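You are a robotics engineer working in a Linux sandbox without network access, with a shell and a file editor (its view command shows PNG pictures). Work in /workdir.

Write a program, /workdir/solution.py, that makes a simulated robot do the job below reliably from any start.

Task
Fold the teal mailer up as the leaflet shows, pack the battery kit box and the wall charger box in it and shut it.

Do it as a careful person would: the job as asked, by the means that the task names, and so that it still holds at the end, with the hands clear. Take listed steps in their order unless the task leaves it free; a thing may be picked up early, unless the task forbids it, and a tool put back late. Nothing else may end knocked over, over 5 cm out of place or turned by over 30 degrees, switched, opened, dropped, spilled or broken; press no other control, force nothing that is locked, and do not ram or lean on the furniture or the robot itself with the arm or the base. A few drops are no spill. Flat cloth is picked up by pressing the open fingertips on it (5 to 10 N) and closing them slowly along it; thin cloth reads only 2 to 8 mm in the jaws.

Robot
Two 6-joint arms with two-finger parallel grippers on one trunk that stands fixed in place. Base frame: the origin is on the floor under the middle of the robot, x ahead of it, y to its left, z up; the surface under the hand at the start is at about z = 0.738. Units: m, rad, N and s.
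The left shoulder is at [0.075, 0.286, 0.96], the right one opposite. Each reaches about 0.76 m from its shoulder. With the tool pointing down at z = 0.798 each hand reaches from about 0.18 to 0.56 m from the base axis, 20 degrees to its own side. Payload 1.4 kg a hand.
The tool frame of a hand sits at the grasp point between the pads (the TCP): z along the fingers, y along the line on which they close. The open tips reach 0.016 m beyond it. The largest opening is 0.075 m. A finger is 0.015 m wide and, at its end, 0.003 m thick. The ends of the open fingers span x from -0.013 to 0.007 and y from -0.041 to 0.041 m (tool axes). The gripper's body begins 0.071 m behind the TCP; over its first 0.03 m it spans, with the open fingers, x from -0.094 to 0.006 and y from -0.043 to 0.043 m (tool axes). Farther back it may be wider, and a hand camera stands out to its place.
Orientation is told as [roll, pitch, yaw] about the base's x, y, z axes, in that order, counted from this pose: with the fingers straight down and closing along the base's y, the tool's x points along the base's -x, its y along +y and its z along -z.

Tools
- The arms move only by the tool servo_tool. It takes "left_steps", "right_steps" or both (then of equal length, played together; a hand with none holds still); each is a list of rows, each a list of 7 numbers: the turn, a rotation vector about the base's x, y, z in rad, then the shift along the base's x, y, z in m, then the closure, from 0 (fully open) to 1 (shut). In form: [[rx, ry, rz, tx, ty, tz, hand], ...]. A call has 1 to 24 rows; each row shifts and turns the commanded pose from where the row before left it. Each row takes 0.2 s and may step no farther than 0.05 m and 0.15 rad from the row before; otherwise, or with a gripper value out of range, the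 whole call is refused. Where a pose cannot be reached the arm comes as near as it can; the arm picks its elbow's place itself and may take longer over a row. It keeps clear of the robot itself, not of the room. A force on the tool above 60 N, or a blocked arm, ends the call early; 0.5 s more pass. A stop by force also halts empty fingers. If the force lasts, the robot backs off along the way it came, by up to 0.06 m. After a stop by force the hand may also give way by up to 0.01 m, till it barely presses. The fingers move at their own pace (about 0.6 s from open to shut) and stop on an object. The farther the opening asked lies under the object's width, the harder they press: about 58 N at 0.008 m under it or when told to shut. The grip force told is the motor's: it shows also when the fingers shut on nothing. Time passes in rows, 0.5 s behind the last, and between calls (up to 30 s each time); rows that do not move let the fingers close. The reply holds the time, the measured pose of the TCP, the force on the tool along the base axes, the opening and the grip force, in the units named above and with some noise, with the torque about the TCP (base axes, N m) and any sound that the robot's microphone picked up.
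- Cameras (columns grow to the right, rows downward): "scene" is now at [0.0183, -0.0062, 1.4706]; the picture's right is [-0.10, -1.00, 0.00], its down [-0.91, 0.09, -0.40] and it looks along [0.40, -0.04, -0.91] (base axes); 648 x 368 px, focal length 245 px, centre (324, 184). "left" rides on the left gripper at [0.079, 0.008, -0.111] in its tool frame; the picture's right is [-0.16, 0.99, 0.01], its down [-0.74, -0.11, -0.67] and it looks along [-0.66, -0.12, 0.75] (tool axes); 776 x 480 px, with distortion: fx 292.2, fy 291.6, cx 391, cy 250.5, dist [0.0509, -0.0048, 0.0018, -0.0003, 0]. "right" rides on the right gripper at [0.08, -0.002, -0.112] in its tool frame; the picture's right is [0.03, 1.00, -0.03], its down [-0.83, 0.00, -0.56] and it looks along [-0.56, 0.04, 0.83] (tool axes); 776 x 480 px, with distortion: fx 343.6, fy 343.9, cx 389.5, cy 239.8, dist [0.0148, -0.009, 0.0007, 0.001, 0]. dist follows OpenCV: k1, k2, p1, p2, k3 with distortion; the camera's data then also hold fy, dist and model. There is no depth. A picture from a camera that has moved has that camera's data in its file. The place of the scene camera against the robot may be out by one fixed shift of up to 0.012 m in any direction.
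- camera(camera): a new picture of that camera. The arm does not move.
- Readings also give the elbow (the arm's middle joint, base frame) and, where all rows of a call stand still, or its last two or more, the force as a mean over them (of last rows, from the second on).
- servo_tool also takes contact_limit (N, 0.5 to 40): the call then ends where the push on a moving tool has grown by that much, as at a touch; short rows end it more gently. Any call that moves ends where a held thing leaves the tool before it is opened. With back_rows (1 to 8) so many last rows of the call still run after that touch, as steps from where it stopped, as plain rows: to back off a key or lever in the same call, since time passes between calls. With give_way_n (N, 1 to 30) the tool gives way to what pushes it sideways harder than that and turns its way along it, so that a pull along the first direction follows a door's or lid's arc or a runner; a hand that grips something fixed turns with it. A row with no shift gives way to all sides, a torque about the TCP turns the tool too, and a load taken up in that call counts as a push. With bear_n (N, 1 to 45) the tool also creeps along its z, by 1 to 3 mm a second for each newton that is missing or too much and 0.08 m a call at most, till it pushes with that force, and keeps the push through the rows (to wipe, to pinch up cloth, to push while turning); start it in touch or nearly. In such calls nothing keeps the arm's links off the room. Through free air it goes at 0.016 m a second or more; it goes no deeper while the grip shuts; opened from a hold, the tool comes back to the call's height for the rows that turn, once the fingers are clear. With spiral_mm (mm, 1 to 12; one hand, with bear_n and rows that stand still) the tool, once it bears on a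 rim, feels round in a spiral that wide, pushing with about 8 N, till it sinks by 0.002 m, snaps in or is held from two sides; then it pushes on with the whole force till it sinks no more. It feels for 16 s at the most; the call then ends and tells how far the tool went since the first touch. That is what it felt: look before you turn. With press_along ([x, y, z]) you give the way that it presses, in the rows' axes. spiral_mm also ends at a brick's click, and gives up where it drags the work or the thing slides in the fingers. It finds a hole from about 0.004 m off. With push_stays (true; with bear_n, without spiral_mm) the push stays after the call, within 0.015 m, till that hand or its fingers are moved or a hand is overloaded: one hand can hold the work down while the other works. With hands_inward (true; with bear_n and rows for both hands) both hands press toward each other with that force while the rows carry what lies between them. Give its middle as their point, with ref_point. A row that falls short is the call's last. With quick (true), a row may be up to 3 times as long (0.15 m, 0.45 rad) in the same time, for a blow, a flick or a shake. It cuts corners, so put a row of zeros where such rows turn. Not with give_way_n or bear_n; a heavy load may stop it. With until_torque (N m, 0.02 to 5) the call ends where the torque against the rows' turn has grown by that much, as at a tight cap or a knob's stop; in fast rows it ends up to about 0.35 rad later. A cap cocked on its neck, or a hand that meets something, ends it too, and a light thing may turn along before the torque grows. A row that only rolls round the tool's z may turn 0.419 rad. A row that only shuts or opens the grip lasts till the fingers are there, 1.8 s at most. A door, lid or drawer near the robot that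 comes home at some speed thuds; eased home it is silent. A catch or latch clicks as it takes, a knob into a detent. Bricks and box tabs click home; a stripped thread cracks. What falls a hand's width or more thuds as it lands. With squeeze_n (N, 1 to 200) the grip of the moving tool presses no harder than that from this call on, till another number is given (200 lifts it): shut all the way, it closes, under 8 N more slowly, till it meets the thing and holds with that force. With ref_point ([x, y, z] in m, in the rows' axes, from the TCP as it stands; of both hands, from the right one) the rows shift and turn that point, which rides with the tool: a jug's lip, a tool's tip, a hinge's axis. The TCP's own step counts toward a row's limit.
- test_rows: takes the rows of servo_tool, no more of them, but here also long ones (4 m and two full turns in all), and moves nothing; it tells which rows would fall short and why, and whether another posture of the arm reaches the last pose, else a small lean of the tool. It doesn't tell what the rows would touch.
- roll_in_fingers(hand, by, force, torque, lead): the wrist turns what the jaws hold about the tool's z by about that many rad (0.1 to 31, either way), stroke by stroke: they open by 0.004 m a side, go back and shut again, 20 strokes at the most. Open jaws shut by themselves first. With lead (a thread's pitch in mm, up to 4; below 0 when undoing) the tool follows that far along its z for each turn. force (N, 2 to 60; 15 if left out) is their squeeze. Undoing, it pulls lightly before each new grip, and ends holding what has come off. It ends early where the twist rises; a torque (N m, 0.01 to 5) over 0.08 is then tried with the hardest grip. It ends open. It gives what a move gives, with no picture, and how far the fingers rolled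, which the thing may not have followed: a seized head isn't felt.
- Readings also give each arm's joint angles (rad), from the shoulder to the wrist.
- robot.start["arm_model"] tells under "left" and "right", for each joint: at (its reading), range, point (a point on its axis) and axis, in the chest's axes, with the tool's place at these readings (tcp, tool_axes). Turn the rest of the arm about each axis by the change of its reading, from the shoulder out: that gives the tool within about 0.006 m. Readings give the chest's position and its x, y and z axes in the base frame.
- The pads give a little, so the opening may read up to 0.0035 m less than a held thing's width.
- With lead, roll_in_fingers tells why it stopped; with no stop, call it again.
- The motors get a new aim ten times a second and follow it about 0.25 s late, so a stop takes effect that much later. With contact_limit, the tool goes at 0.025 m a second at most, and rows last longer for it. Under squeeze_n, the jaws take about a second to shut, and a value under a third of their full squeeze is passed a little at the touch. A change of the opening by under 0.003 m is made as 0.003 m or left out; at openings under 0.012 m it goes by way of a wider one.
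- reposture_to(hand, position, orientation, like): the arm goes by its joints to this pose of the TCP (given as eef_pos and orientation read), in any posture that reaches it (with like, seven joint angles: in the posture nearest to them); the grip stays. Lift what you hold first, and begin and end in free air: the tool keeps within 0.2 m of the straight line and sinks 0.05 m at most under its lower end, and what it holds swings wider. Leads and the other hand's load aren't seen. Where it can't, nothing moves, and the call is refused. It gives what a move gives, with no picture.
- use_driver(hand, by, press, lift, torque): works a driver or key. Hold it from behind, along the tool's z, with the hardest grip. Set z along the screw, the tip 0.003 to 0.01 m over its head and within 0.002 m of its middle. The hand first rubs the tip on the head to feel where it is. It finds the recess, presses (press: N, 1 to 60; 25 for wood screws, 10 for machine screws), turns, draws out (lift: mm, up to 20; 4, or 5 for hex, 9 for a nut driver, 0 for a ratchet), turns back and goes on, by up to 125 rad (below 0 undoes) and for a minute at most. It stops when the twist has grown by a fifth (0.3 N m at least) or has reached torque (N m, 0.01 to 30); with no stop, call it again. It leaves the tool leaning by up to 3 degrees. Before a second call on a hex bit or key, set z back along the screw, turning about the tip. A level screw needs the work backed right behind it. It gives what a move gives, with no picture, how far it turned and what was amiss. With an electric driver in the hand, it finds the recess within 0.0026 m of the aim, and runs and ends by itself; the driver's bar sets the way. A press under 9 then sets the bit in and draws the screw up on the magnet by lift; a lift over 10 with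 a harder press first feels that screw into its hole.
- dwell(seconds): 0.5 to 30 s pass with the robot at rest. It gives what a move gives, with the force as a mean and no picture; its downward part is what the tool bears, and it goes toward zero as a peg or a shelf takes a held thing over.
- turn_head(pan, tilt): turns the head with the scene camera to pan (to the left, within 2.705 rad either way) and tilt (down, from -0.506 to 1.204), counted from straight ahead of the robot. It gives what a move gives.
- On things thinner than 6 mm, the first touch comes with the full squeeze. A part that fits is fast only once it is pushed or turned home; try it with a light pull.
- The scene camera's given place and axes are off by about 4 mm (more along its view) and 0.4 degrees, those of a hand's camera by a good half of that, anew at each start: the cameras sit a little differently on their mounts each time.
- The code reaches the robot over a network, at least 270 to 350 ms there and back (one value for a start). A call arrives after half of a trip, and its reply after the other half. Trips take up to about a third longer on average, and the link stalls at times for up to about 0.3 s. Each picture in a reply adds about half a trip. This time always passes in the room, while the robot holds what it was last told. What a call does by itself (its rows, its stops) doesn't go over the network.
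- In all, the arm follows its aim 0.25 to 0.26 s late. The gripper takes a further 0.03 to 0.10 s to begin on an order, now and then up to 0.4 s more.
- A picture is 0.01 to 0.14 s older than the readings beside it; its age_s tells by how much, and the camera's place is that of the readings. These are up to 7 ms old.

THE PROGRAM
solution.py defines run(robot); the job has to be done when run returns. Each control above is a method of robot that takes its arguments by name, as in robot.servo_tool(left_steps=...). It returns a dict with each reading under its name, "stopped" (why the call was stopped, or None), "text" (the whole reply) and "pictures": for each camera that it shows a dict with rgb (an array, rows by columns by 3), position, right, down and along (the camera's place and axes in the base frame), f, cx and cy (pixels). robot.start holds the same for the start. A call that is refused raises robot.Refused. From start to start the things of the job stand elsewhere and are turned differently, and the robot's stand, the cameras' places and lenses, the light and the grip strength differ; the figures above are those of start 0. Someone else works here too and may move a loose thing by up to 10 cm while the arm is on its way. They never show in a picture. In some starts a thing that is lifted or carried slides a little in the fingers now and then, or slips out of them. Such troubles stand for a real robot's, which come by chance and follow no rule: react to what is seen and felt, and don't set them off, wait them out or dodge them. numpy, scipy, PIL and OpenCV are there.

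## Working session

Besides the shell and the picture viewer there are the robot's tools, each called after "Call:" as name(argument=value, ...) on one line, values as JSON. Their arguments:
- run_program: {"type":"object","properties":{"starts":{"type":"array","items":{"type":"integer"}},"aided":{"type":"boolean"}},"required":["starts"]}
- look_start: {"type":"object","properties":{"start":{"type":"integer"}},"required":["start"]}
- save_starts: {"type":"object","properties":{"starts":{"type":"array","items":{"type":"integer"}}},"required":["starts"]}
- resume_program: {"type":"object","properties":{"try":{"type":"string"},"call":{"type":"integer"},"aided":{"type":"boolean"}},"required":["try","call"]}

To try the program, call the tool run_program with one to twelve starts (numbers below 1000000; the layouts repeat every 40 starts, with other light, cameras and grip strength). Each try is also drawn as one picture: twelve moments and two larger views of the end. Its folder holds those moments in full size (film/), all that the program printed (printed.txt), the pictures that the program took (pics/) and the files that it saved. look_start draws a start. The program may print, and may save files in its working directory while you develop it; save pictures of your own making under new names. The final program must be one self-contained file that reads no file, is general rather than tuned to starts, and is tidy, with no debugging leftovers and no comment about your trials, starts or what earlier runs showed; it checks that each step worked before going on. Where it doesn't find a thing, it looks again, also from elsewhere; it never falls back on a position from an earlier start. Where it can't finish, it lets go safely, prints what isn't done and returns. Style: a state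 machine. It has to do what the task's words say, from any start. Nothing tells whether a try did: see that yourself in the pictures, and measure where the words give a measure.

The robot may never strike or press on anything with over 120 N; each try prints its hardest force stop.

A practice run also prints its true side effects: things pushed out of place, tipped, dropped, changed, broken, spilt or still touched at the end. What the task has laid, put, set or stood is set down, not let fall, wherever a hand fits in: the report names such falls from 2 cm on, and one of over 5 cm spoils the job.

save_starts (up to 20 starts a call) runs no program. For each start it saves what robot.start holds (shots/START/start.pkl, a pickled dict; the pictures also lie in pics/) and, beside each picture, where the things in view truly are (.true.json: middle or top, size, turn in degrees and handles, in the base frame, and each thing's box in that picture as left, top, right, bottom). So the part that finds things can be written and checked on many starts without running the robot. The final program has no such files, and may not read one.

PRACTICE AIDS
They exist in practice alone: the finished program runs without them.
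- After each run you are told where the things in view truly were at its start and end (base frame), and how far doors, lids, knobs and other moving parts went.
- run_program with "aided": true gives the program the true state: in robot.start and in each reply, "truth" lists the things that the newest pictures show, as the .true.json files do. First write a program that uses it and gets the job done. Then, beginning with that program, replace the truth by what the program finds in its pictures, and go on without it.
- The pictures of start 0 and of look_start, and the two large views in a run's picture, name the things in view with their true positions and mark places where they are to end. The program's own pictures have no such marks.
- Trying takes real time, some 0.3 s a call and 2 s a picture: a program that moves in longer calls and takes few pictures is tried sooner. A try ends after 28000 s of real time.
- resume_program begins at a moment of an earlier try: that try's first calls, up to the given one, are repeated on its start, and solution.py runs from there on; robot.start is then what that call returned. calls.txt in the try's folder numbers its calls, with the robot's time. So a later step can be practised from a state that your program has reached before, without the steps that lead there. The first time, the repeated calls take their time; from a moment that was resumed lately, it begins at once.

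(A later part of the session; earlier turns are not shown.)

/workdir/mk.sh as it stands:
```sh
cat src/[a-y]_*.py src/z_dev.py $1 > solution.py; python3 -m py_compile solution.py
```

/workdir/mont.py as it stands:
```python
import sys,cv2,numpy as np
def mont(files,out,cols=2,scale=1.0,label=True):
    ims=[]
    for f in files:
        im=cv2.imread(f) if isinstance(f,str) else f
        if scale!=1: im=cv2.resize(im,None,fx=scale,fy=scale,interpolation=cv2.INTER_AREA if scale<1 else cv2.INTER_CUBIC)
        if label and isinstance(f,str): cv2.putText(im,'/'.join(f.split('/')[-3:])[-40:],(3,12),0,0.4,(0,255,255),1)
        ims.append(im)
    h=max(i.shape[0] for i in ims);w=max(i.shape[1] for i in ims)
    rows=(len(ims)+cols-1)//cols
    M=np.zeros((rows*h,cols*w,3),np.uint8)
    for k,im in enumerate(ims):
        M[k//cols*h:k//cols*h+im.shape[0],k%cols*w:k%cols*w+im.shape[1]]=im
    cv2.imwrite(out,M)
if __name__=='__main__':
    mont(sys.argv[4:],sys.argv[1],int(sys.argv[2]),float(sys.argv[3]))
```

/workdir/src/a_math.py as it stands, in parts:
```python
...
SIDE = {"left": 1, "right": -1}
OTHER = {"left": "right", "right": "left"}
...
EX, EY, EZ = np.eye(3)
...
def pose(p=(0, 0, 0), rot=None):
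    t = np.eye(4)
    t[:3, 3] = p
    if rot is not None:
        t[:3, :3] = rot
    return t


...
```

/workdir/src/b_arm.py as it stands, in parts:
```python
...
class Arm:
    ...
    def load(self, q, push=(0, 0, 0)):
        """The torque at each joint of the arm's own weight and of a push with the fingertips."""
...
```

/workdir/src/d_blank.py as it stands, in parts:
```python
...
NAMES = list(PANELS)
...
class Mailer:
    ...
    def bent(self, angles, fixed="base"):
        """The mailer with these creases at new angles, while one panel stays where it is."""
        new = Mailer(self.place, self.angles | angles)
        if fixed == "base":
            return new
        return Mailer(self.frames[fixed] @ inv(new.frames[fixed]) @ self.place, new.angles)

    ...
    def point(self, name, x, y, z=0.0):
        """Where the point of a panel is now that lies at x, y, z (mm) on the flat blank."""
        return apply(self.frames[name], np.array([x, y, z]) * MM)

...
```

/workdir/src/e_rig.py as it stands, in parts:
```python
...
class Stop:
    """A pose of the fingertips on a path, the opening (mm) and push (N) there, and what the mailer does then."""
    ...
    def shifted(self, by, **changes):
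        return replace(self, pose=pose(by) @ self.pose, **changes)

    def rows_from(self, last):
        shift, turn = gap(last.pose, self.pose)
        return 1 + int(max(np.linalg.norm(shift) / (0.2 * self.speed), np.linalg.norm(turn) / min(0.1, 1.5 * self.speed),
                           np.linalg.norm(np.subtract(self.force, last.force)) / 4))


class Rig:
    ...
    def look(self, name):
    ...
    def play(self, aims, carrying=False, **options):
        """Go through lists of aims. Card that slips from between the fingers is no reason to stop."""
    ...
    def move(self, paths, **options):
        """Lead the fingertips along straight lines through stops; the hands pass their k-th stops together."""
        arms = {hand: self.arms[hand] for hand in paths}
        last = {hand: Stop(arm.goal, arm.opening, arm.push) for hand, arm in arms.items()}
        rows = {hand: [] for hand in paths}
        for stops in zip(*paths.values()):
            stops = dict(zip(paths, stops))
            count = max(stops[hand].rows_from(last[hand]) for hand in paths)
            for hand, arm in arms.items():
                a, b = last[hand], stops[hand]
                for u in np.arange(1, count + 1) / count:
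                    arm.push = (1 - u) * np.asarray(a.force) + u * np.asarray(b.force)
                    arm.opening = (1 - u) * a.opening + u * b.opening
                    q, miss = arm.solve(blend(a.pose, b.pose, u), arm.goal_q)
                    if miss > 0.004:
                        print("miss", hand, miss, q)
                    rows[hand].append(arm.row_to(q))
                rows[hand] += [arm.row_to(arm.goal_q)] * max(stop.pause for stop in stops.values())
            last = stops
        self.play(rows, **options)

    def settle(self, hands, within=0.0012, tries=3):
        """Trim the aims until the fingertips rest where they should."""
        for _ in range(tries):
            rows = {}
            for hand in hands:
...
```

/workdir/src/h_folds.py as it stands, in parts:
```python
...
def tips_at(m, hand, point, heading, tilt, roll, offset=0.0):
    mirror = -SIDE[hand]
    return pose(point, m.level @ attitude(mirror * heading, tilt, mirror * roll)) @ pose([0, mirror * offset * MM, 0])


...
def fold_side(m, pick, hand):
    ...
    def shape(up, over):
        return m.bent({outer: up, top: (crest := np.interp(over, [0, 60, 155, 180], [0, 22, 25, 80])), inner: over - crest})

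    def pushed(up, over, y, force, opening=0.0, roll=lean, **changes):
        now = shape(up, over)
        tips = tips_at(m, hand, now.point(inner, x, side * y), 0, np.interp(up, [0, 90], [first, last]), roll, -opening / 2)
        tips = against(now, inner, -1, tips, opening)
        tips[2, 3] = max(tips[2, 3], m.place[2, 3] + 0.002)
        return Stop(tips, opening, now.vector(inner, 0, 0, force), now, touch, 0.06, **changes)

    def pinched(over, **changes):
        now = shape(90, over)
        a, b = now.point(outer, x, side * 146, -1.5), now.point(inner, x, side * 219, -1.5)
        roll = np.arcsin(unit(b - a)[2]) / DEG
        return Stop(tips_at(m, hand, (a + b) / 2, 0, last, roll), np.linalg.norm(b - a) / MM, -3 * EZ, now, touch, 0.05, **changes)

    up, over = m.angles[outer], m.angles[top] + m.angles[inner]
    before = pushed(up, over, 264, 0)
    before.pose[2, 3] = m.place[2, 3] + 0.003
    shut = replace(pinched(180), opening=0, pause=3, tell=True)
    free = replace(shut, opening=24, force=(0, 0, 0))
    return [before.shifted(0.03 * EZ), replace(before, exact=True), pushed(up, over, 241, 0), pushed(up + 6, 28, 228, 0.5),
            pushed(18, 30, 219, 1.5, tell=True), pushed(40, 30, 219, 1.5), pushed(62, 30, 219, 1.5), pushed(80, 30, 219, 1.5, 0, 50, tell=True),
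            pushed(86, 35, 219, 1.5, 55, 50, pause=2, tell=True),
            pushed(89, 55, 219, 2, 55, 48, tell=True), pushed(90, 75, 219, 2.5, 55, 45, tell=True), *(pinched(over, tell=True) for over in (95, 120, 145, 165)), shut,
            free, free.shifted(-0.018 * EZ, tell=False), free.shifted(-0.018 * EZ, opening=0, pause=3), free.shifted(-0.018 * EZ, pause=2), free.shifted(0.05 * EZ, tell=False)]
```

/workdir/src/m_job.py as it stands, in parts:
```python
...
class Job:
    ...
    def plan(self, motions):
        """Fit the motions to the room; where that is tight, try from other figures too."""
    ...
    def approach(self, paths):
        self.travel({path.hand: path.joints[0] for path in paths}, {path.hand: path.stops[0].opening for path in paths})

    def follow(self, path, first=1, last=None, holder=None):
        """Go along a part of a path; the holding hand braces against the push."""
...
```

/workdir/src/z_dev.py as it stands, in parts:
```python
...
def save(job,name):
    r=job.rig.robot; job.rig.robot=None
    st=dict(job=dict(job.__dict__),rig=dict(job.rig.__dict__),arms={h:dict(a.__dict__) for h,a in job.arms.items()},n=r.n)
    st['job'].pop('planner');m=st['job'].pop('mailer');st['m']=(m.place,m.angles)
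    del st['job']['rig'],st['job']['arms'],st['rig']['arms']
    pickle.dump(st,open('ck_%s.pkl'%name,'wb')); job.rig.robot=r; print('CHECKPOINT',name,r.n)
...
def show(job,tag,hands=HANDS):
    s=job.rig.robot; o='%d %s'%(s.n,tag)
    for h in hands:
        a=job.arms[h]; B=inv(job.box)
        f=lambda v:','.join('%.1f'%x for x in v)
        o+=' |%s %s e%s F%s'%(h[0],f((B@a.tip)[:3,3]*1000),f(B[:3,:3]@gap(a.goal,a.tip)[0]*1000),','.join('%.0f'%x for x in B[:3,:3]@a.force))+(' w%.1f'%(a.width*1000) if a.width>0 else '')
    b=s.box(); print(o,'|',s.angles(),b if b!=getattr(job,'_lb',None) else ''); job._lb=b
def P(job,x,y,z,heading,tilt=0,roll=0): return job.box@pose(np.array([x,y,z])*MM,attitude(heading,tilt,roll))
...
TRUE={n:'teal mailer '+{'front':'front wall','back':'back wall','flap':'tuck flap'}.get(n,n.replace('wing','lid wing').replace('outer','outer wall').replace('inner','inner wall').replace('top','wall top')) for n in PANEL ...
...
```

Call:
resume_program(try="runs/045_start35", call=193, aided=true)

```text
start 35: the program ran to its end; ended at 536 s after 30 calls; force stops 0; side effects: none; picture: runs/046_start35/film.png
truly, at the start (base frame, m): teal mailer middle [0.415, 0.032, 0.749], turned -93.0 degrees; battery kit box middle [0.621, -0.221, 0.756], turned -160.0 degrees; teal mailer inside top [0.419, 0.032, 0.75], turned -93.0 degrees; wall charger box middle [0.401, -0.259, 0.761], turned 163.0 degrees; teal mailer right inner wall middle [0.403, -0.186, 0.749], turned to 0.0 degrees (shut 90.0, open 0.0); teal mailer right wall top middle [0.405, -0.148, 0.749], turned to 0.0 degrees (shut 90.0, open 0.0); teal mailer right front ear middle [0.308, -0.097, 0.749], turned to -0.0 degrees (shut 90.0, open 0.0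); teal mailer right outer wall middle [0.407, -0.111, 0.749], turned to 0.0 degrees (shut 90.0, open 0.0); yellow cloth middle [0.463, 0.563, 0.766], its own corners [[0.547, 0.576, 0.753], [0.496, 0.514, 0.75], [0.377, 0.542, 0.748], [0.424, 0.676, 0.75]], 29% lying open; teal mailer left inner wall middle [0.428, 0.25, 0.749], turned to 0.0 degrees (shut 90.0, open 0.0); camera module middle [0.485, -0.385, 0.765], turned -106.0 degrees; teal mailer left wall top middle [0.426, 0.213, 0.749], turned to 0.0 degrees (shut 90.0, open 0.0); teal mailer left front ear middle [0.324, 0.173, 0.749], turned to -0.0 degrees (shut 90.0, open 0.0); teal mailer right back ear middle [0.507, -0.108, 0.749], turned to 0.0 degrees (shut 90.0, open 0.0); camera module middle [0.472, -0.432, 0.765], turned -106.0 degrees; teal mailer left outer wall middle [0.424, 0.175, 0.749], turned to 0.0 degrees (shut 90.0, open 0.0)
truly, at the end (base frame, m): teal mailer middle [0.418, 0.029, 0.749], turned -91.0 degrees; battery kit box middle [0.62, -0.218, 0.756], turned -160.0 degrees; teal mailer inside top [0.422, 0.029, 0.75], turned -91.0 degrees; wall charger box middle [0.401, -0.259, 0.761], turned 164.0 degrees; teal mailer left inner wall middle [0.42, 0.146, 0.82], turned to 62.0 degrees (shut 90.0, open 0.0); teal mailer front wall middle [0.348, 0.03, 0.783], turned to 84.3 degrees (shut 90.0, open 0.0); teal mailer left wall top middle [0.42, 0.18, 0.806], turned to 48.8 degrees (shut 90.0, open 0.0); teal mailer left front ear middle [0.38, 0.137, 0.785], turned to 85.2 degrees (shut 90.0, open 0.0); teal mailer right front ear middle [0.377, -0.078, 0.785], turned to 84.6 degrees (shut 90.0, open 0.0); teal mailer left outer wall middle [0.42, 0.159, 0.776], turned to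 51.5 degrees (shut 90.0, open 0.0); teal mailer left back ear middle [0.46, 0.136, 0.785], turned to 84.2 degrees (shut 90.0, open 0.0); teal mailer right back ear middle [0.457, -0.078, 0.785], turned to 87.4 degrees (shut 90.0, open 0.0); teal mailer back wall middle [0.488, 0.028, 0.783], turned to 84.2 degrees (shut 90.0, open 0.0); teal mailer left lid wing middle [0.498, 0.151, 0.883], turned to 1.4 degrees (shut 90.0, open 0.0); teal mailer right outer wall middle [0.416, -0.114, 0.749], turned to 0.0 degrees (shut 90.0, open 0.0); teal mailer lid middle [0.497, 0.028, 0.882], turned to 0.6 degrees (shut 90.0, open 0.0)
truly, parts that move: teal mailer right inner wall turns from 90 (shut) to 0 (open) degrees: 0 at the start, 0 to 0.3 on the way, 0.3 at the end; teal mailer right wall top turns from 90 (shut) to 0 (open) degrees: 0 at the start, -0.3 to 0 on the way, -0.3 at the end; teal mailer right front ear turns from 90 (shut) to 0 (open) degrees: -0 at the start, -0 to 84.6 on the way, 84.6 at the end; teal mailer right outer wall turns from 90 (shut) to 0 (open) degrees: 0 at the start, -0.1 to 0.8 on the way, 0 at the end; teal mailer left inner wall turns from 90 (shut) to 0 (open) degrees: 0 at the start, 0 to 112.1 on the way, 62 at the end; teal mailer left wall top turns from 90 (shut) to 0 (open) degrees: 0 at the start, 0 to 87 on the way, 48.8 at the end; teal mailer left front ear turns from 90 (shut) to 0 (open) degrees: -0 at the start, -0 to 95 on the way, 85.2 at the end; teal mailer right back ear turns from 90 (shut) to 0 (open) degrees: 0 at the start, 0 to 87.4 on the way, 87.4 at the end
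plan l[-11,15,18,55]M9@18 r[-13,26,43,28,14] B0@17 c9.1
202 at |l -13.9,208.7,47.4 e-2.5,0.4,1.4 F1,3,-3 | F=83 B=85 lFE=85 lBE=84 lO=16 lT=12 lI=20 rFE=85 rBE=87 [0.418, 0.029, 0.749] -91.0 t0
203 at |l -19.3,110.5,108.6 e-7.9,-1.1,-0.1 F2,2,-0 | lFE=88 lBE=88 lO=80 lT=10 lI=16 
204 at |l -21.1,113.6,82.7 e-9.5,-0.8,-3.3 F0,0,2 w54.9 | lFE=90 lBE=90 lO=90 
205 at |l -21.1,100.8,75.5 e-9.6,1.4,-2.3 F-1,3,4 w54.9 | lFE=95 lBE=96 lT=21 lI=25 
206 at |l -20.9,93.1,65.0 e-9.4,0.8,-2.3 F-2,2,4 w54.9 | lT=44 
207 at |l -19.9,90.7,53.4 e-8.5,0.2,-2.3 F0,-1,5 w52.2 | lFE=91 lBE=90 lT=65 
208 at |l -19.5,92.0,50.1 e-8.1,-0.3,1.6 F-0,1,2 w40.9 | lT=74 lI=36 
209 at |l -19.6,96.9,44.7 e-8.4,-0.2,1.5 F-2,1,3 w26.6 | lT=81 lI=61 
   [210] stopped in row 3 (left hand): the held thing left the tool; the commanded pose is now the measured one
cut [('left', array([-1.4, -0.7, -0.5])), ('right', array([-1.1, -0.5,  4.8]))]
211 at |l -18.9,101.8,39.1 e-7.5,0.4,0.0 F-2,1,5 w16.8 | lFE=90 lT=87 lI=79 
212 at |l -19.1,101.1,39.8 e-7.7,-3.8,3.3 F-4,10,8 w17.8 | lFE=92 lBE=92 lT=82 lI=85 
213 at |l -18.8,102.4,34.3 e-7.2,-2.6,-2.0 F-2,2,-1 w24.1 | lFE=90 lBE=90 lI=83 
214 at |l -17.8,106.5,34.4 e-6.4,1.5,15.8 F-3,2,15 w13.6 | lT=68 lI=112 
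215 at |l -17.7,103.0,35.3 e-6.3,-1.9,16.8 F-1,1,1 w24.1 | lI=100 
sync [414.  25. 747.] hd -0.7 tilt 0.0 lFE=85 lBE=84 lO=52 lT=49 lI=62
220 before |l -13.9,106.3,88.1 e-2.3,1.4,1.6 F-1,0,-1 w24.1 |r -20.1,-29.6,33.9 e-7.4,-3.5,-5.4 F1,-0,-1 |  
1.2999999999999545
2.3999999999999773
223 after |l -14.2,106.1,88.0 e-2.6,1.3,1.5 F1,-1,-2 w24.1 |r -15.3,-25.3,38.5 e-2.6,0.8,-0.7 F1,0,-2 |  
CHECKPOINT d 223
```

```bash
cd /workdir && python3 - <<'E'
s=open('src/h_folds.py').read()
a=s.index("    shut = replace(pinched(180)")
s=s[:a]+'''    return [before.shifted(0.03 * EZ), replace(before, exact=True), pushed(up, over, 241, 0), pushed(up + 6, 28, 233, 0.5),
            pushed(18, 32, 229, 1.5), pushed(40, 30, 229, 1.5), pushed(62, 30, 229, 1.5), pushed(80, 30, 229, 1.5, 0, 50, tell=True),
            pushed(85, 35, 229, 1.5, 68, 50, pause=2),
            pushed(88, 55, 229, 1.5, 68, 48, tell=True), pushed(89, 80, 229, 2, 68, 45), *(pinched(over, tell=over>150) for over in (105, 125, 145, 160))]
'''
s=s.replace("side * 146, -1.5), now.point(inner, x, side * 219, -1.5)","side * 132, -1.5), now.point(inner, x, side * 229, -1.5)")
s=s.replace("[0, 60, 155, 180], [0, 22, 25, 80]","[0, 45, 90, 145, 180], [0, 20, 55, 78, 85]")
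open('src/h_folds.py','w').write(s)
E
cat > exp/e17.py <<'E'
def run(robot):
    job=load(robot,'/workdir/runs/045_start35/ck_b.pkl'); rig=job.rig
    m=job.mailer
    HB=partial(hold_down,job.mailer,'base',((-12,25),(35,30)),((45,60),(26,20),(12,30)))
    w,h=job.plan({'left':partial(fold_side,m),'right':HB})
    job.approach([h,w]); job.follow(h); job.follow(w,holder=h); save(job,'p')
    x,t=w.values[0],w.values[2]
    def go(tag,y,z,roll,op,fz,**o):
        rig.move({'left':[Stop(tips_at(m,'left',m.point('base',x,y,z),0,t,roll),op,fz*EZ,pause=3)]},**o); show(job,tag,['left'])
    go('shut',104,25,3,0,0,squeeze_n=12)
    go('up',104.9,27,0,0,6)
    go('sq20',104.9,26,0,0,0,squeeze_n=20)
    go('d25',104.9,26,0,0,-25)
    go('d45',104.9,24,0,0,-45)
    go('d15',104.9,24,0,0,-15)
    go('roll',104.9,24,-10,0,-15)
    go('roll',104.9,24,-20,0,-15)
    go('back',104.9,26,0,0,0)
    go('open',104.9,26,0,25,0)
E
sh mk.sh exp/e17.py; python3 dry.py
```

```text
plan l[-8,15,22,55] r[-12,35,44,26,11] B0@0 c0.4
dry time 44 calls 211!! 209 {'arms': -18}
!! 210 {'arms': -3}
```

Call:
resume_program(try="runs/045_start35", call=193, aided=true)

```text
start 35: the program ran to its end; ended at 525 s after 21 calls; force stops 0; side effects: post box is still touched; post box left side is still touched; post box left roll is still touched; post box left inner is still touched; picture: runs/047_start35/film.png
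truly, at the start (base frame, m): teal mailer middle [0.415, 0.032, 0.749], turned -93.0 degrees; battery kit box middle [0.621, -0.221, 0.756], turned -160.0 degrees; teal mailer inside top [0.419, 0.032, 0.75], turned -93.0 degrees; wall charger box middle [0.401, -0.259, 0.761], turned 163.0 degrees; teal mailer right inner wall middle [0.403, -0.186, 0.749], turned to 0.0 degrees (shut 90.0, open 0.0); teal mailer right wall top middle [0.405, -0.148, 0.749], turned to 0.0 degrees (shut 90.0, open 0.0); teal mailer right front ear middle [0.308, -0.097, 0.749], turned to -0.0 degrees (shut 90.0, open 0.0); teal mailer right outer wall middle [0.407, -0.111, 0.749], turned to 0.0 degrees (shut 90.0, open 0.0); yellow cloth middle [0.463, 0.563, 0.766], its own corners [[0.547, 0.576, 0.753], [0.496, 0.514, 0.75], [0.377, 0.542, 0.748], [0.424, 0.676, 0.75]], 29% lying open; teal mailer left inner wall middle [0.428, 0.25, 0.749], turned to 0.0 degrees (shut 90.0, open 0.0); camera module middle [0.485, -0.385, 0.765], turned -106.0 degrees; teal mailer left wall top middle [0.426, 0.213, 0.749], turned to 0.0 degrees (shut 90.0, open 0.0); teal mailer left front ear middle [0.324, 0.173, 0.749], turned to -0.0 degrees (shut 90.0, open 0.0); teal mailer right back ear middle [0.507, -0.108, 0.749], turned to 0.0 degrees (shut 90.0, open 0.0); camera module middle [0.472, -0.432, 0.765], turned -106.0 degrees; teal mailer left outer wall middle [0.424, 0.175, 0.749], turned to 0.0 degrees (shut 90.0, open 0.0)
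truly, at the end (base frame, m): teal mailer middle [0.418, 0.029, 0.749], turned -91.0 degrees; battery kit box middle [0.62, -0.218, 0.756], turned -160.0 degrees; teal mailer inside top [0.422, 0.029, 0.75], turned -91.0 degrees; wall charger box middle [0.401, -0.259, 0.761], turned 164.0 degrees; teal mailer left wall top middle [0.42, 0.177, 0.808], turned to 50.2 degrees (shut 90.0, open 0.0); teal mailer left outer wall middle [0.419, 0.158, 0.777], turned to 53.9 degrees (shut 90.0, open 0.0); teal mailer left inner wall middle [0.419, 0.155, 0.838], turned to 24.5 degrees (shut 90.0, open 0.0); teal mailer left front ear middle [0.369, 0.143, 0.79], turned to 74.2 degrees (shut 90.0, open 0.0); teal mailer left back ear middle [0.462, 0.139, 0.787], turned to 80.2 degrees (shut 90.0, open 0.0); teal mailer right front ear middle [0.368, -0.078, 0.79], turned to 84.6 degrees (shut 90.0, open 0.0); teal mailer front wall middle [0.34, 0.03, 0.781], turned to 70.9 degrees (shut 90.0, open 0.0); teal mailer right back ear middle [0.46, -0.078, 0.787], turned to 87.4 degrees (shut 90.0, open 0.0); teal mailer right outer wall middle [0.417, -0.114, 0.749], turned to 0.0 degrees (shut 90.0, open 0.0); teal mailer back wall middle [0.491, 0.028, 0.783], turned to 79.8 degrees (shut 90.0, open 0.0); teal mailer left lid wing middle [0.508, 0.151, 0.882], turned to 1.4 degrees (shut 90.0, open 0.0); teal mailer right wall top middle [0.416, -0.152, 0.749], turned to -0.3 degrees (shut 90.0, open 0.0)
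truly, parts that move: teal mailer right inner wall turns from 90 (shut) to 0 (open) degrees: 0 at the start, 0 to 0.3 on the way, 0.3 at the end; teal mailer right wall top turns from 90 (shut) to 0 (open) degrees: 0 at the start, -0.3 to 0 on the way, -0.3 at the end; teal mailer right front ear turns from 90 (shut) to 0 (open) degrees: -0 at the start, -0 to 84.6 on the way, 84.6 at the end; teal mailer right outer wall turns from 90 (shut) to 0 (open) degrees: 0 at the start, 0 to 0 on the way, 0 at the end; teal mailer left inner wall turns from 90 (shut) to 0 (open) degrees: 0 at the start, 0 to 40 on the way, 24.5 at the end; teal mailer left wall top turns from 90 (shut) to 0 (open) degrees: 0 at the start, 0 to 72.3 on the way, 50.2 at the end; teal mailer left front ear turns from 90 (shut) to 0 (open) degrees: -0 at the start, -0 to 112.3 on the way, 74.2 at the end; teal mailer right back ear turns from 90 (shut) to 0 (open) degrees: 0 at the start, 0 to 87.4 on the way, 87.4 at the end
plan l[-8,15,22,55] r[-12,35,44,26,11] B0@0 c0.4
202 at |l -12.4,104.5,120.8 e-4.4,-3.7,2.6 F3,1,1 | F=83 B=84 lFE=88 lBE=88 lO=81 lT=10 lI=18 rFE=85 rBE=87 [0.418, 0.029, 0.749] -91.0 t0
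203 at |l -15.4,96.7,75.1 e-7.4,-0.1,-4.3 F-0,3,2 w68.3 | lO=79 lT=3 lI=9 
204 at |l -12.0,89.3,57.2 e-4.0,-8.0,31.2 F-5,6,25 w35.0 | lFE=112 lBE=116 lO=93 lI=5 
CHECKPOINT p 204
205 shut |l -10.0,92.9,53.6 e-2.0,-11.1,28.6 F-6,2,17 w36.4 | lFE=90 lBE=90 lO=90 lT=7 lI=18 
206 up |l -9.7,93.4,52.5 e-1.7,-11.6,25.5 F-6,2,9 w36.7 | lT=9 
207 sq20 |l -8.6,93.6,53.0 e-0.9,-11.2,26.8 F-5,1,17 w36.7 | lI=20 
208 d25 |l -11.3,129.3,36.0 e-3.3,24.4,10.0 F-3,4,34 w38.1 | lFE=83 lBE=84 lO=58 lT=34 lI=40 
209 d45 |l -10.1,144.4,9.1 e-2.0,39.5,-14.9 F1,5,44 w57.0 | F=86 lFE=78 lBE=82 lO=29 lT=72 lI=35 
210 d15 |l -8.7,143.3,16.6 e-0.7,38.4,-7.4 F4,6,6 w45.5 | F=78 lFE=70 lBE=77 lO=35 lT=68 
211 roll |l -9.6,140.3,24.1 e-1.6,35.4,0.1 F2,8,13 w42.7 | F=74 B=81 lO=44 lT=65 
212 roll |l -9.6,136.4,28.8 e-1.6,31.5,4.8 F1,7,16 w42.3 | F=71 lFE=74 lBE=80 lO=53 
213 back |l -8.7,127.3,36.0 e-0.7,22.4,10.0 F5,3,5 w39.2 | B=80 lT=50 lI=24 
214 open |l -8.8,127.3,36.0 e-0.8,22.4,10.0 F4,3,6 w39.2 |
```

```bash
cd /workdir && python3 - <<'E'
s=open('src/e_rig.py').read()
s=s.replace("np.linalg.norm(np.subtract(self.force, last.force)) / 4))","np.linalg.norm(np.subtract(self.force, last.force)) / 4,\n                           abs(self.opening - last.opening) / 8 * (self.speed < 0.07)))")
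s=s.replace('''            last = stops
        self.play(rows, **options)''','''            last = stops
        if any(opening != first[hand] for hand in paths for _, opening in rows[hand]):
            # The fingers answer about a row sooner than the arm.
            for hand in paths:
                aims, openings = zip(*rows[hand])
                rows[hand] = list(zip(aims + aims[-1:], (first[hand],) + openings))
        self.play(rows, **options)''')
s=s.replace("        rows = {hand: [] for hand in paths}\n","        rows, first = {hand: [] for hand in paths}, {hand: arm.opening for hand, arm in arms.items()}\n")
open('src/e_rig.py','w').write(s)
s=open('src/h_folds.py').read()
s=s.replace(", 229,",", 227,").replace("side * 229","side * 227").replace("side * 132","side * 135").replace(", 68, ",", 62, ")
open('src/h_folds.py','w').write(s)
s=open('exp/e17.py').read()
s=s.replace("    x,t=w","    if rig.robot.truth and rig.robot.truth[TRUE['left top']]['now']+rig.robot.truth[TRUE['left inner']]['now']<130: return\n    x,t=w")
open('exp/e17.py','w').write(s)
E
sh mk.sh exp/e17.py; python3 dry.py
```

```text
plan l[-8,15,22,55] r[-12,35,44,26,11] B0@0 c0.4
dry time 46 calls 211!! 209 {'arms': -18}
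!! 210 {'arms': -3}
```

Call:
resume_program(try="runs/045_start35", call=193, aided=true)

```text
start 35: the program ran to its end; ended at 529 s after 22 calls; force stops 0; side effects: post box is still touched; picture: runs/048_start35/film.png
truly, at the start (base frame, m): teal mailer middle [0.415, 0.032, 0.749], turned -93.0 degrees; battery kit box middle [0.621, -0.221, 0.756], turned -160.0 degrees; teal mailer inside top [0.419, 0.032, 0.75], turned -93.0 degrees; wall charger box middle [0.401, -0.259, 0.761], turned 163.0 degrees; teal mailer right inner wall middle [0.403, -0.186, 0.749], turned to 0.0 degrees (shut 90.0, open 0.0); teal mailer right wall top middle [0.405, -0.148, 0.749], turned to 0.0 degrees (shut 90.0, open 0.0); teal mailer right front ear middle [0.308, -0.097, 0.749], turned to -0.0 degrees (shut 90.0, open 0.0); teal mailer right outer wall middle [0.407, -0.111, 0.749], turned to 0.0 degrees (shut 90.0, open 0.0); yellow cloth middle [0.463, 0.563, 0.766], its own corners [[0.547, 0.576, 0.753], [0.496, 0.514, 0.75], [0.377, 0.542, 0.748], [0.424, 0.676, 0.75]], 29% lying open; teal mailer left inner wall middle [0.428, 0.25, 0.749], turned to 0.0 degrees (shut 90.0, open 0.0); camera module middle [0.485, -0.385, 0.765], turned -106.0 degrees; teal mailer left wall top middle [0.426, 0.213, 0.749], turned to 0.0 degrees (shut 90.0, open 0.0); teal mailer left front ear middle [0.324, 0.173, 0.749], turned to -0.0 degrees (shut 90.0, open 0.0); teal mailer right back ear middle [0.507, -0.108, 0.749], turned to 0.0 degrees (shut 90.0, open 0.0); camera module middle [0.472, -0.432, 0.765], turned -106.0 degrees; teal mailer left outer wall middle [0.424, 0.175, 0.749], turned to 0.0 degrees (shut 90.0, open 0.0)
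truly, at the end (base frame, m): teal mailer middle [0.417, 0.03, 0.749], turned -90.0 degrees; battery kit box middle [0.62, -0.218, 0.756], turned -160.0 degrees; teal mailer inside top [0.421, 0.03, 0.75], turned -90.0 degrees; wall charger box middle [0.401, -0.259, 0.761], turned 164.0 degrees; teal mailer left inner wall middle [0.417, 0.131, 0.786], turned to 109.4 degrees (shut 90.0, open 0.0); teal mailer left outer wall middle [0.416, 0.138, 0.783], turned to 89.9 degrees (shut 90.0, open 0.0); teal mailer left wall top middle [0.416, 0.135, 0.819], turned to 69.3 degrees (shut 90.0, open 0.0); teal mailer left back ear middle [0.457, 0.135, 0.785], turned to 89.6 degrees (shut 90.0, open 0.0); teal mailer right front ear middle [0.377, -0.078, 0.785], turned to 84.6 degrees (shut 90.0, open 0.0); teal mailer front wall middle [0.347, 0.03, 0.783], turned to 83.9 degrees (shut 90.0, open 0.0); teal mailer right back ear middle [0.457, -0.076, 0.785], turned to 87.4 degrees (shut 90.0, open 0.0); teal mailer right outer wall middle [0.417, -0.113, 0.749], turned to 0.2 degrees (shut 90.0, open 0.0); teal mailer back wall middle [0.487, 0.03, 0.783], turned to 83.9 degrees (shut 90.0, open 0.0); teal mailer left lid wing middle [0.496, 0.153, 0.883], turned to 1.4 degrees (shut 90.0, open 0.0); teal mailer right wall top middle [0.417, -0.151, 0.749], turned to -0.3 degrees (shut 90.0, open 0.0); teal mailer lid middle [0.497, 0.03, 0.882], turned to 0.6 degrees (shut 90.0, open 0.0)
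truly, parts that move: teal mailer right inner wall turns from 90 (shut) to 0 (open) degrees: 0 at the start, 0 to 0.3 on the way, 0.3 at the end; teal mailer right wall top turns from 90 (shut) to 0 (open) degrees: 0 at the start, -0.3 to 0 on the way, -0.3 at the end; teal mailer right front ear turns from 90 (shut) to 0 (open) degrees: -0 at the start, -0 to 84.6 on the way, 84.6 at the end; teal mailer right outer wall turns from 90 (shut) to 0 (open) degrees: 0 at the start, 0 to 0.2 on the way, 0.2 at the end; teal mailer left inner wall turns from 90 (shut) to 0 (open) degrees: 0 at the start, 0 to 110.2 on the way, 109.4 at the end; teal mailer left wall top turns from 90 (shut) to 0 (open) degrees: 0 at the start, 0 to 82.6 on the way, 69.3 at the end; teal mailer left front ear turns from 90 (shut) to 0 (open) degrees: -0 at the start, -0 to 90.1 on the way, 89.6 at the end; teal mailer right back ear turns from 90 (shut) to 0 (open) degrees: 0 at the start, 0 to 87.4 on the way, 87.4 at the end
plan l[-8,15,22,55] r[-12,35,44,26,11] B0@0 c0.4
202 at |l -12.6,106.0,117.4 e-4.6,-3.0,1.1 F3,1,1 | F=83 B=84 lFE=88 lBE=88 lO=81 lT=10 lI=17 rFE=85 rBE=87 [0.418, 0.029, 0.749] -91.0 t0
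203 at |l -13.0,97.8,80.7 e-5.0,1.4,0.3 F-1,3,3 w62.3 | lFE=90 lBE=90 lO=90 lT=19 lI=26 
204 at |l -10.8,98.2,29.3 e-2.8,0.5,0.8 F-2,0,3 w24.1 | lT=83 lI=77 
CHECKPOINT p 204
205 shut |l -10.7,101.2,27.5 e-2.7,-2.8,2.5 F-3,2,2 w17.1 | lI=86 
206 up |l -11.3,102.5,28.4 e-3.3,-2.4,1.4 F-3,2,-5 w14.7 | lT=74 lI=97 
207 sq20 |l -10.5,101.7,29.3 e-2.7,-3.1,3.1 F-0,1,3 w13.6 | lT=71 lI=101 
208 d25 |l -12.0,105.7,25.8 e-4.0,0.8,-0.2 F-0,-0,28 w13.6 |  
209 d45 |l -19.7,106.4,0.3 e-11.6,1.5,-23.7 F4,-1,35 w10.1 | lT=69 lI=110 
210 d15 |l -18.7,106.3,2.0 e-10.7,1.4,-22.0 F2,-2,-0 w9.1 |  
211 roll |l -19.9,106.5,3.6 e-11.9,1.6,-20.4 F-2,9,5 w12.3 |  [0.418, 0.03, 0.749] -90.0 t0
212 roll |l -19.4,109.9,5.8 e-11.4,5.0,-18.2 F-2,13,11 w22.4 |  [0.417, 0.029, 0.749] -90.0 t0
   [213] stopped in row 5 (left hand): the held thing left the tool; the commanded pose is now the measured one
cut [('left', array([-1.4, -0.7,  2.2])), ('right', array([-0.2, -0.9,  4.3]))]
214 back |l -13.6,105.5,26.0 e-5.6,0.6,0.0 F3,-2,0 w9.1 | lT=70 [0.417, 0.03, 0.749] -90.0 t0
215 open |l -12.9,105.0,26.0 e-4.9,0.1,0.0 F2,-1,-1 w24.8 |
```

```bash
cd /workdir && tail -12 runs/048_start35/calls.txt | cut -c1-200; grep -il click runs/048_start35/*.txt; python3 -c "
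import pickle; s=pickle.load(open('shots/0/start.pkl','rb')); print(s.keys()); print(s['text'][:300])"
```

```text
204 503.7 s servo_tool
205 506.2 s servo_tool
206 508.1 s servo_tool
207 510.1 s servo_tool
208 512.9 s servo_tool
209 515.6 s servo_tool
210 518.8 s servo_tool
211 520.7 s servo_tool
212 522.7 s servo_tool
213 525.1 s servo_tool
214 526.6 s servo_tool
215 528.7 s servo_tool
dict_keys(['stopped', 'text', 'time_s', 'left_eef_pos', 'left_orientation', 'left_force', 'left_moment', 'left_width', 'left_finger_force', 'left_joint angles', 'left_elbow', 'right_eef_pos', 'right_orientation', 'right_force', 'right_moment', 'right_width', 'right_finger_force', 'right_joint angles', 'right_elbow', 'chest position', 'chest axes', 'head pan, tilt', 'pictures', 'arm_model'])
time_s: 0.0
left_eef_pos: [0.261, 0.0741, 0.9815]
left_orientation: [-0.005, 0.004, -0.01]
left_force: [0.1, 0.9, 0.6]
left_moment: [-0.03, 0.02, -0.01]
left_width: 0.075
left_finger_force: 0.2
left_joint angles: [0.744, 0.232, 0.0, 1.559, 1.349, 1.566, 0.733]
left_elbow: [0.1199, 0.2451, 1.2168]
ri
```

View /workdir/runs/048_start35/film.png

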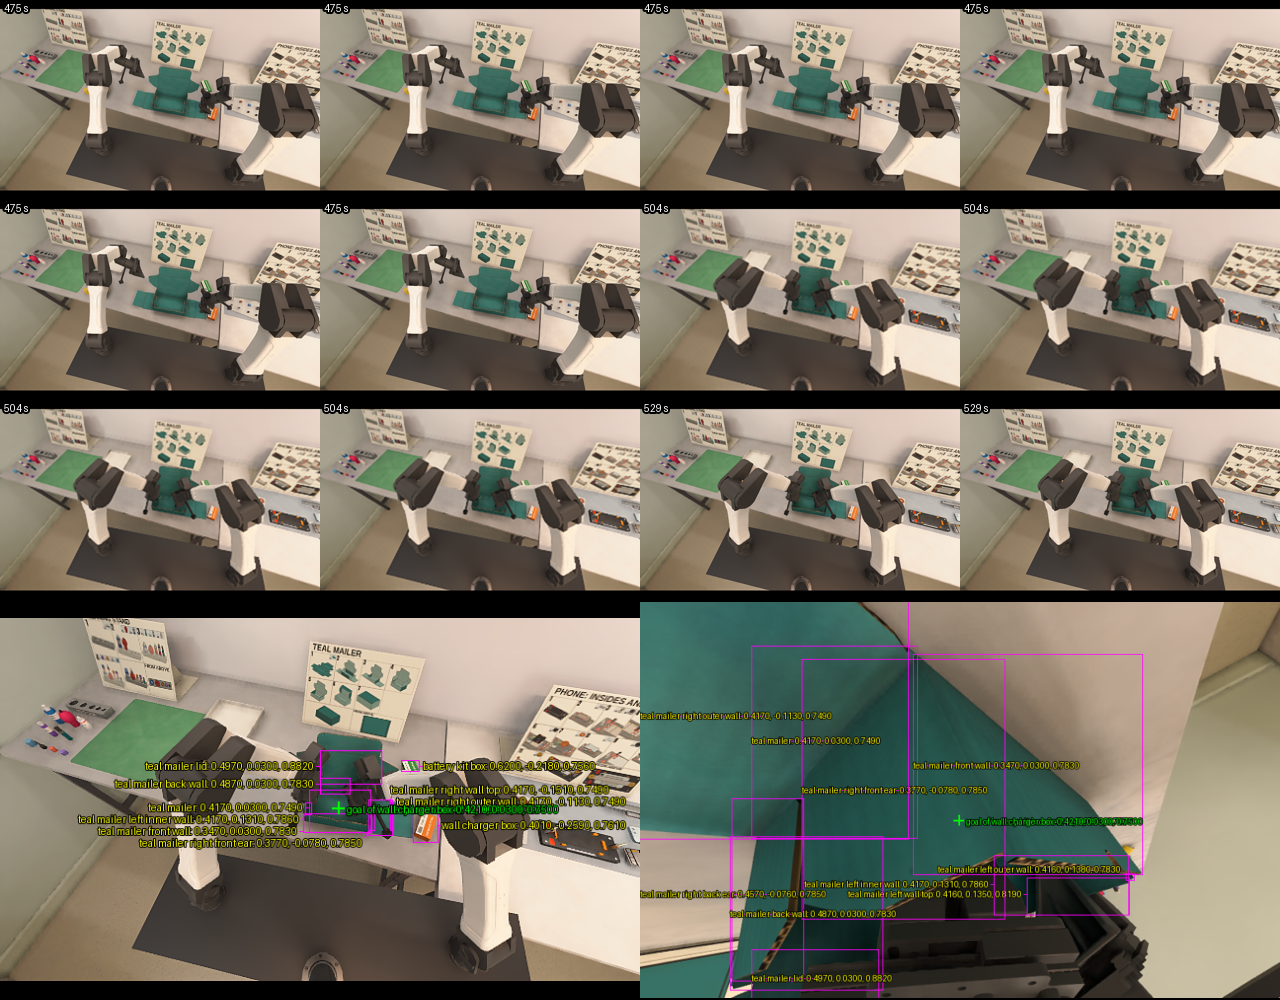

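```bash
cd /workdir && cat > exp/e18.py <<'E'
def run(robot):
    job=load(robot,'/workdir/runs/048_start35/ck_p.pkl'); rig=job.rig
    m=job.mailer; x,t=-8,22; keys=set(robot.start)
    def go(tag,y,z,roll,op,fz,hd=0,t=22,x=-8,**o):
        rig.move({'left':[Stop(tips_at(m,'left',m.point('base',x,y,z),hd,t,roll),op,fz*EZ,pause=3)]},**o); show(job,tag,['left'])
        if set(rig.robot.last)-keys: print(set(rig.robot.last)-keys); keys.update(rig.robot.last)
    go('shut',104,25,3,0,0)
    go('up',104.9,27,0,0,6)
    go('open',104.9,26,0,25,0)
    r=job.arms['right']; rig.move({'right':[Stop(pose(0.03*EZ)@r.goal,0),Stop(pose(0.1*EZ)@r.goal,0),Stop(P(job,-10,10,75,70,55),75)]}); rig.look('right')
    go('down',104.9,12,0,25,0)
    go('shut',104.9,12,0,0,0)
    go('open',104.9,12,0,25,0)
    go('out',104.9,95,0,25,0); rig.look('right')
    go('turn',104.9,90,0,40,0,80,15,0)
    for f in (8,20,35): go('press',104.9,71,0,40,-f,80,15,0)
    go('out',104.9,110,0,40,0,80,15,0); rig.look('right'); save(job,'q')
E
sh mk.sh exp/e18.py; python3 dry.py
```

```text
dry time 34 calls 220
```

Call:
resume_program(try="runs/048_start35", call=204, aided=true)

```text
start 35: the program ran to its end; ended at 541 s after 16 calls; force stops 0; side effects: none; picture: runs/049_start35/film.png
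truly, at the start (base frame, m): teal mailer middle [0.415, 0.032, 0.749], turned -93.0 degrees; battery kit box middle [0.621, -0.221, 0.756], turned -160.0 degrees; teal mailer inside top [0.419, 0.032, 0.75], turned -93.0 degrees; wall charger box middle [0.401, -0.259, 0.761], turned 163.0 degrees; teal mailer right inner wall middle [0.403, -0.186, 0.749], turned to 0.0 degrees (shut 90.0, open 0.0); teal mailer right wall top middle [0.405, -0.148, 0.749], turned to 0.0 degrees (shut 90.0, open 0.0); teal mailer right front ear middle [0.308, -0.097, 0.749], turned to -0.0 degrees (shut 90.0, open 0.0); teal mailer right outer wall middle [0.407, -0.111, 0.749], turned to 0.0 degrees (shut 90.0, open 0.0); yellow cloth middle [0.463, 0.563, 0.766], its own corners [[0.547, 0.576, 0.753], [0.496, 0.514, 0.75], [0.377, 0.542, 0.748], [0.424, 0.676, 0.75]], 29% lying open; teal mailer left inner wall middle [0.428, 0.25, 0.749], turned to 0.0 degrees (shut 90.0, open 0.0); camera module middle [0.485, -0.385, 0.765], turned -106.0 degrees; teal mailer left wall top middle [0.426, 0.213, 0.749], turned to 0.0 degrees (shut 90.0, open 0.0); teal mailer left front ear middle [0.324, 0.173, 0.749], turned to -0.0 degrees (shut 90.0, open 0.0); teal mailer right back ear middle [0.507, -0.108, 0.749], turned to 0.0 degrees (shut 90.0, open 0.0); camera module middle [0.472, -0.432, 0.765], turned -106.0 degrees; teal mailer left outer wall middle [0.424, 0.175, 0.749], turned to 0.0 degrees (shut 90.0, open 0.0)
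truly, at the end (base frame, m): teal mailer middle [0.399, 0.028, 0.749], turned -102.0 degrees; battery kit box middle [0.62, -0.218, 0.756], turned -160.0 degrees; teal mailer inside top [0.403, 0.027, 0.75], turned -102.0 degrees; wall charger box middle [0.4, -0.262, 0.761], turned 168.0 degrees; teal mailer left inner wall middle [0.425, 0.15, 0.821], turned to 60.8 degrees (shut 90.0, open 0.0); teal mailer left lid wing middle [0.502, 0.132, 0.883], turned to 1.3 degrees (shut 90.0, open 0.0); teal mailer back wall middle [0.467, 0.013, 0.783], turned to 84.6 degrees (shut 90.0, open 0.0); teal mailer lid middle [0.477, 0.011, 0.882], turned to -0.4 degrees (shut 90.0, open 0.0); teal mailer left wall top middle [0.431, 0.18, 0.803], turned to 45.9 degrees (shut 90.0, open 0.0); teal mailer front wall middle [0.331, 0.042, 0.783], turned to 84.3 degrees (shut 90.0, open 0.0); teal mailer left front ear middle [0.382, 0.142, 0.785], turned to 84.4 degrees (shut 90.0, open 0.0); teal mailer left back ear middle [0.461, 0.126, 0.785], turned to 82.4 degrees (shut 90.0, open 0.0); teal mailer left outer wall middle [0.426, 0.157, 0.774], turned to 47.0 degrees (shut 90.0, open 0.0); teal mailer right back ear middle [0.416, -0.085, 0.785], turned to 86.8 degrees (shut 90.0, open 0.0); teal mailer right front ear middle [0.337, -0.07, 0.785], turned to 84.0 degrees (shut 90.0, open 0.0); teal mailer right lid wing middle [0.448, -0.108, 0.883], turned to 7.0 degrees (shut 90.0, open 0.0)
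truly, parts that move: teal mailer right inner wall turns from 90 (shut) to 0 (open) degrees: 0 at the start, 0 to 0.3 on the way, 0.3 at the end; teal mailer right wall top turns from 90 (shut) to 0 (open) degrees: 0 at the start, -0.3 to 0 on the way, -0.3 at the end; teal mailer right front ear turns from 90 (shut) to 0 (open) degrees: -0 at the start, -0 to 84.6 on the way, 84 at the end; teal mailer right outer wall turns from 90 (shut) to 0 (open) degrees: 0 at the start, 0 to 6.7 on the way, 6.6 at the end; teal mailer left inner wall turns from 90 (shut) to 0 (open) degrees: 0 at the start, 0 to 110.3 on the way, 60.8 at the end; teal mailer left wall top turns from 90 (shut) to 0 (open) degrees: 0 at the start, 0 to 82.6 on the way, 45.9 at the end; teal mailer left front ear turns from 90 (shut) to 0 (open) degrees: -0 at the start, -0 to 90.1 on the way, 84.4 at the end; teal mailer right back ear turns from 90 (shut) to 0 (open) degrees: 0 at the start, 0 to 87.4 on the way, 86.8 at the end
205 shut |l -11.1,101.0,28.2 e-3.1,-3.0,3.2 F-3,4,2 w16.4 | F=84 B=84 lFE=90 lBE=90 lO=89 lT=81 lI=88 rFE=85 rBE=87 
{'right_mean force', 'left_mean force'}
206 up |l -11.6,100.9,31.5 e-3.6,-4.1,4.5 F-4,4,-4 w15.7 | lT=80 lI=90 [0.418, 0.029, 0.751] -91.0 t1
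207 open |l -9.6,106.1,28.2 e-1.9,1.3,2.0 F-0,1,1 w25.2 | lT=74 lI=98 [0.418, 0.029, 0.749] -91.0 t0
210 down |l -7.2,103.0,14.4 e0.5,-1.7,2.1 F0,-0,3 w24.8 | lI=90 rW=7 [0.418, 0.034, 0.749] -91.0 t0
211 shut |l -7.3,105.2,13.6 e0.7,0.3,1.6 F-0,-0,4 w8.4 | lT=70 lI=110 [0.419, 0.029, 0.749] -90.0 t0
212 open |l -7.2,104.5,12.8 e0.8,-0.4,0.8 F1,-0,2 w24.5 | lI=97 [0.419, 0.035, 0.749] -91.0 t0
213 out |l -11.5,105.4,95.7 e-3.5,0.5,0.7 F-0,-1,-3 w24.8 | lT=63 lI=90 rO=7 [0.418, 0.049, 0.784] -88.0 t14
215 turn |l -1.7,105.5,91.6 e-1.7,0.6,1.6 F-4,1,-0 w40.3 | lFE=85 lBE=84 lO=51 lT=46 lI=61 [0.399, 0.028, 0.749] -102.0 t0
216 press |l -8.8,109.8,70.6 e-8.9,4.8,-0.4 F1,-0,13 w40.3 | lT=50 lI=67 
217 press |l -8.4,111.7,70.5 e-8.5,6.8,-0.5 F0,0,24 w39.9 | lBE=82 lO=48 
218 press |l -10.8,112.9,66.8 e-10.8,8.0,-4.2 F1,0,37 w39.9 |  
219 out |l 0.8,106.7,114.3 e0.8,1.7,4.3 F-0,-0,-1 w40.3 | lT=46 lI=61 
CHECKPOINT q 220
```

```bash
cd /workdir && python3 mont.py tmp/m.png 2 1 $(ls runs/049_start35/pics/*right.png | tail -3)
```

```text
(no output)
```

View /workdir/tmp/m.png

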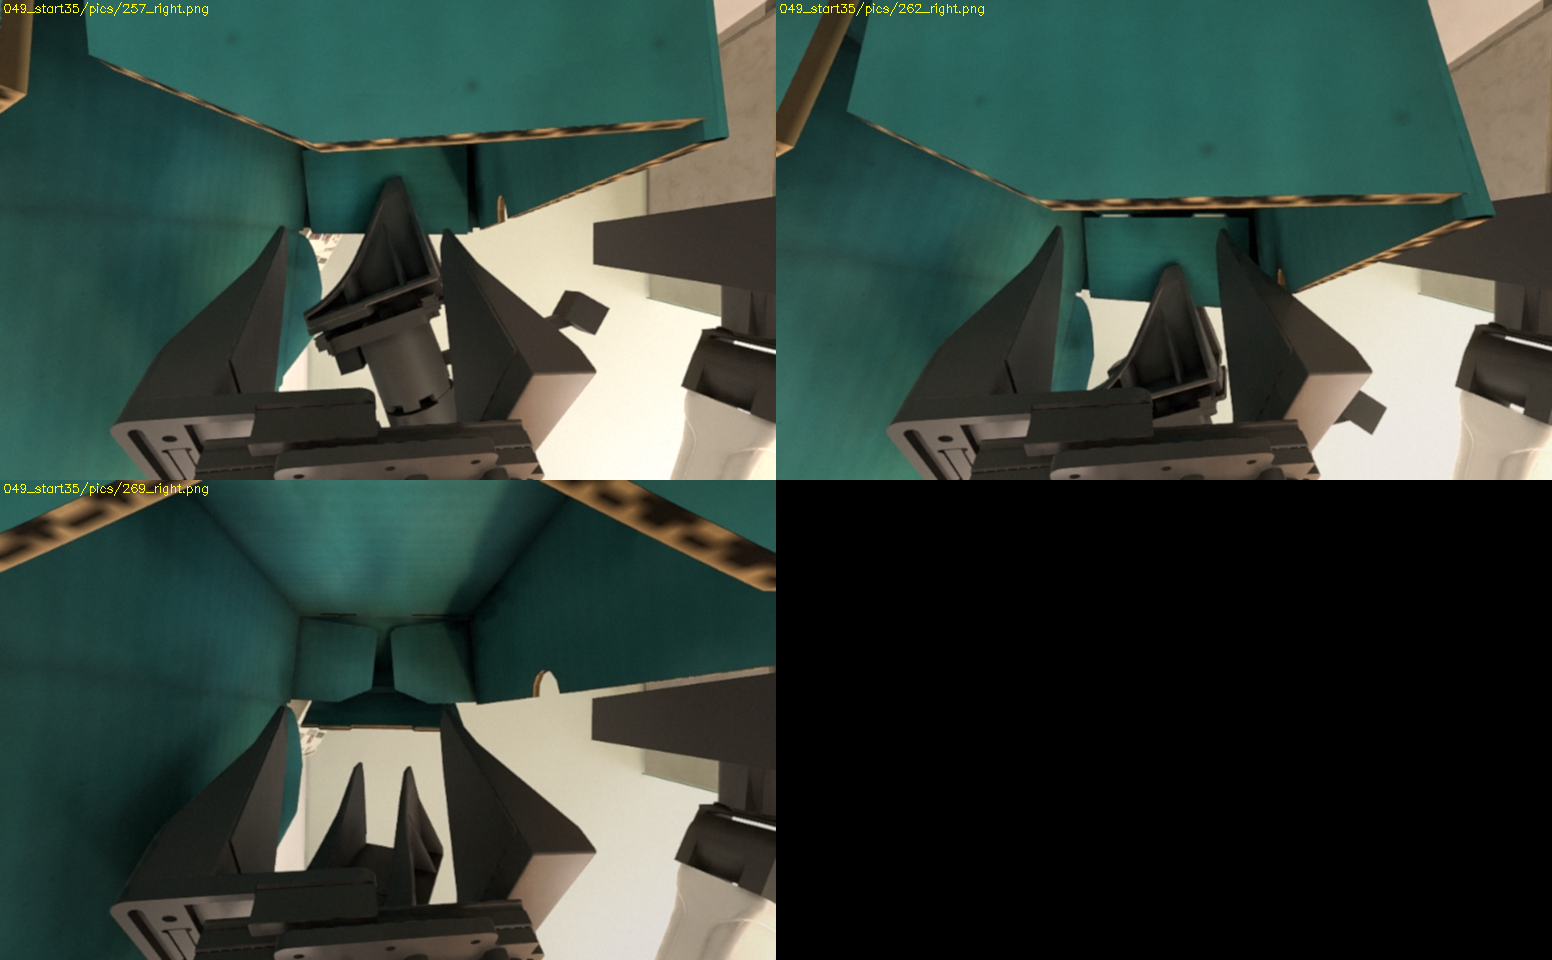

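```bash
cd /workdir && cat >> src/h_folds.py <<'E'


def press_ridge(m, pick, hand):
    """Press on the top of the other hand's side wall."""
    side = OTHER[hand]
    point = m.point("base", pick(40, 12), SIDE[side] * 111, 68)
    tips = tips_at(m, hand, point, pick(60, 40), pick(55, 20), pick(0, 40))
    on = Stop(tips, 0, mailer=m, touch=[name for name in NAMES if name.startswith(side) and "wing" not in name], speed=0.05)
    return [on.shifted(0.025 * EZ), on.shifted(0.008 * EZ, exact=True), *(replace(on, force=-f * EZ, tell=True) for f in (10, 22, 35)),
            on, on.shifted(0.025 * EZ)]
E
cat > exp/e18.py <<'E'
def run(robot):
    job=load(robot,'/workdir/runs/048_start35/ck_p.pkl'); rig=job.rig
    m=job.mailer=job.mailer.bent({'left outer':90,'left top':80,'left inner':100})
    def go(tag,y,z,roll,op,fz,hd=0,t=32,x=-8,**o):
        rig.move({'left':[Stop(tips_at(m,'left',m.point('base',x,y,z),hd,t,roll),op,fz*EZ,pause=3)]},**o); show(job,tag+' g%.0f'%rig.robot.last.get('left_finger_force',0),['left'])
    go('shut',104,25,3,0,0,squeeze_n=8)
    go('slide',104.9,8,0,0,-18,x=-15)
    go('hard',104.9,8,0,0,-5,x=-15,squeeze_n=200)
    go('soft',104.9,8,0,0,-8,x=-15,squeeze_n=12)
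    r=job.arms['right']; rig.move({'right':[Stop(pose(0.03*EZ)@r.goal,0)]})
    p,=job.plan({'right':partial(press_ridge,m)}); job.approach([p]); job.follow(p)
    go('open',104.9,8,0,40,0,x=-15)
    save(job,'q')
E
sh mk.sh exp/e18.py; python3 dry.py
```

```text
plan r[36,69,68,21]M23@0 B19@0 c50.1
dry time 11 calls 209Traceback (most recent call last):
  File "/workdir/dry.py", line 41, in <module>
    with contextlib.redirect_stdout(out): run(fk)
                                          ~~~^^^^
  File "solution.py", line 1375, in run
  File "solution.py", line 1160, in plan
Trouble: there is no room for a motion
```

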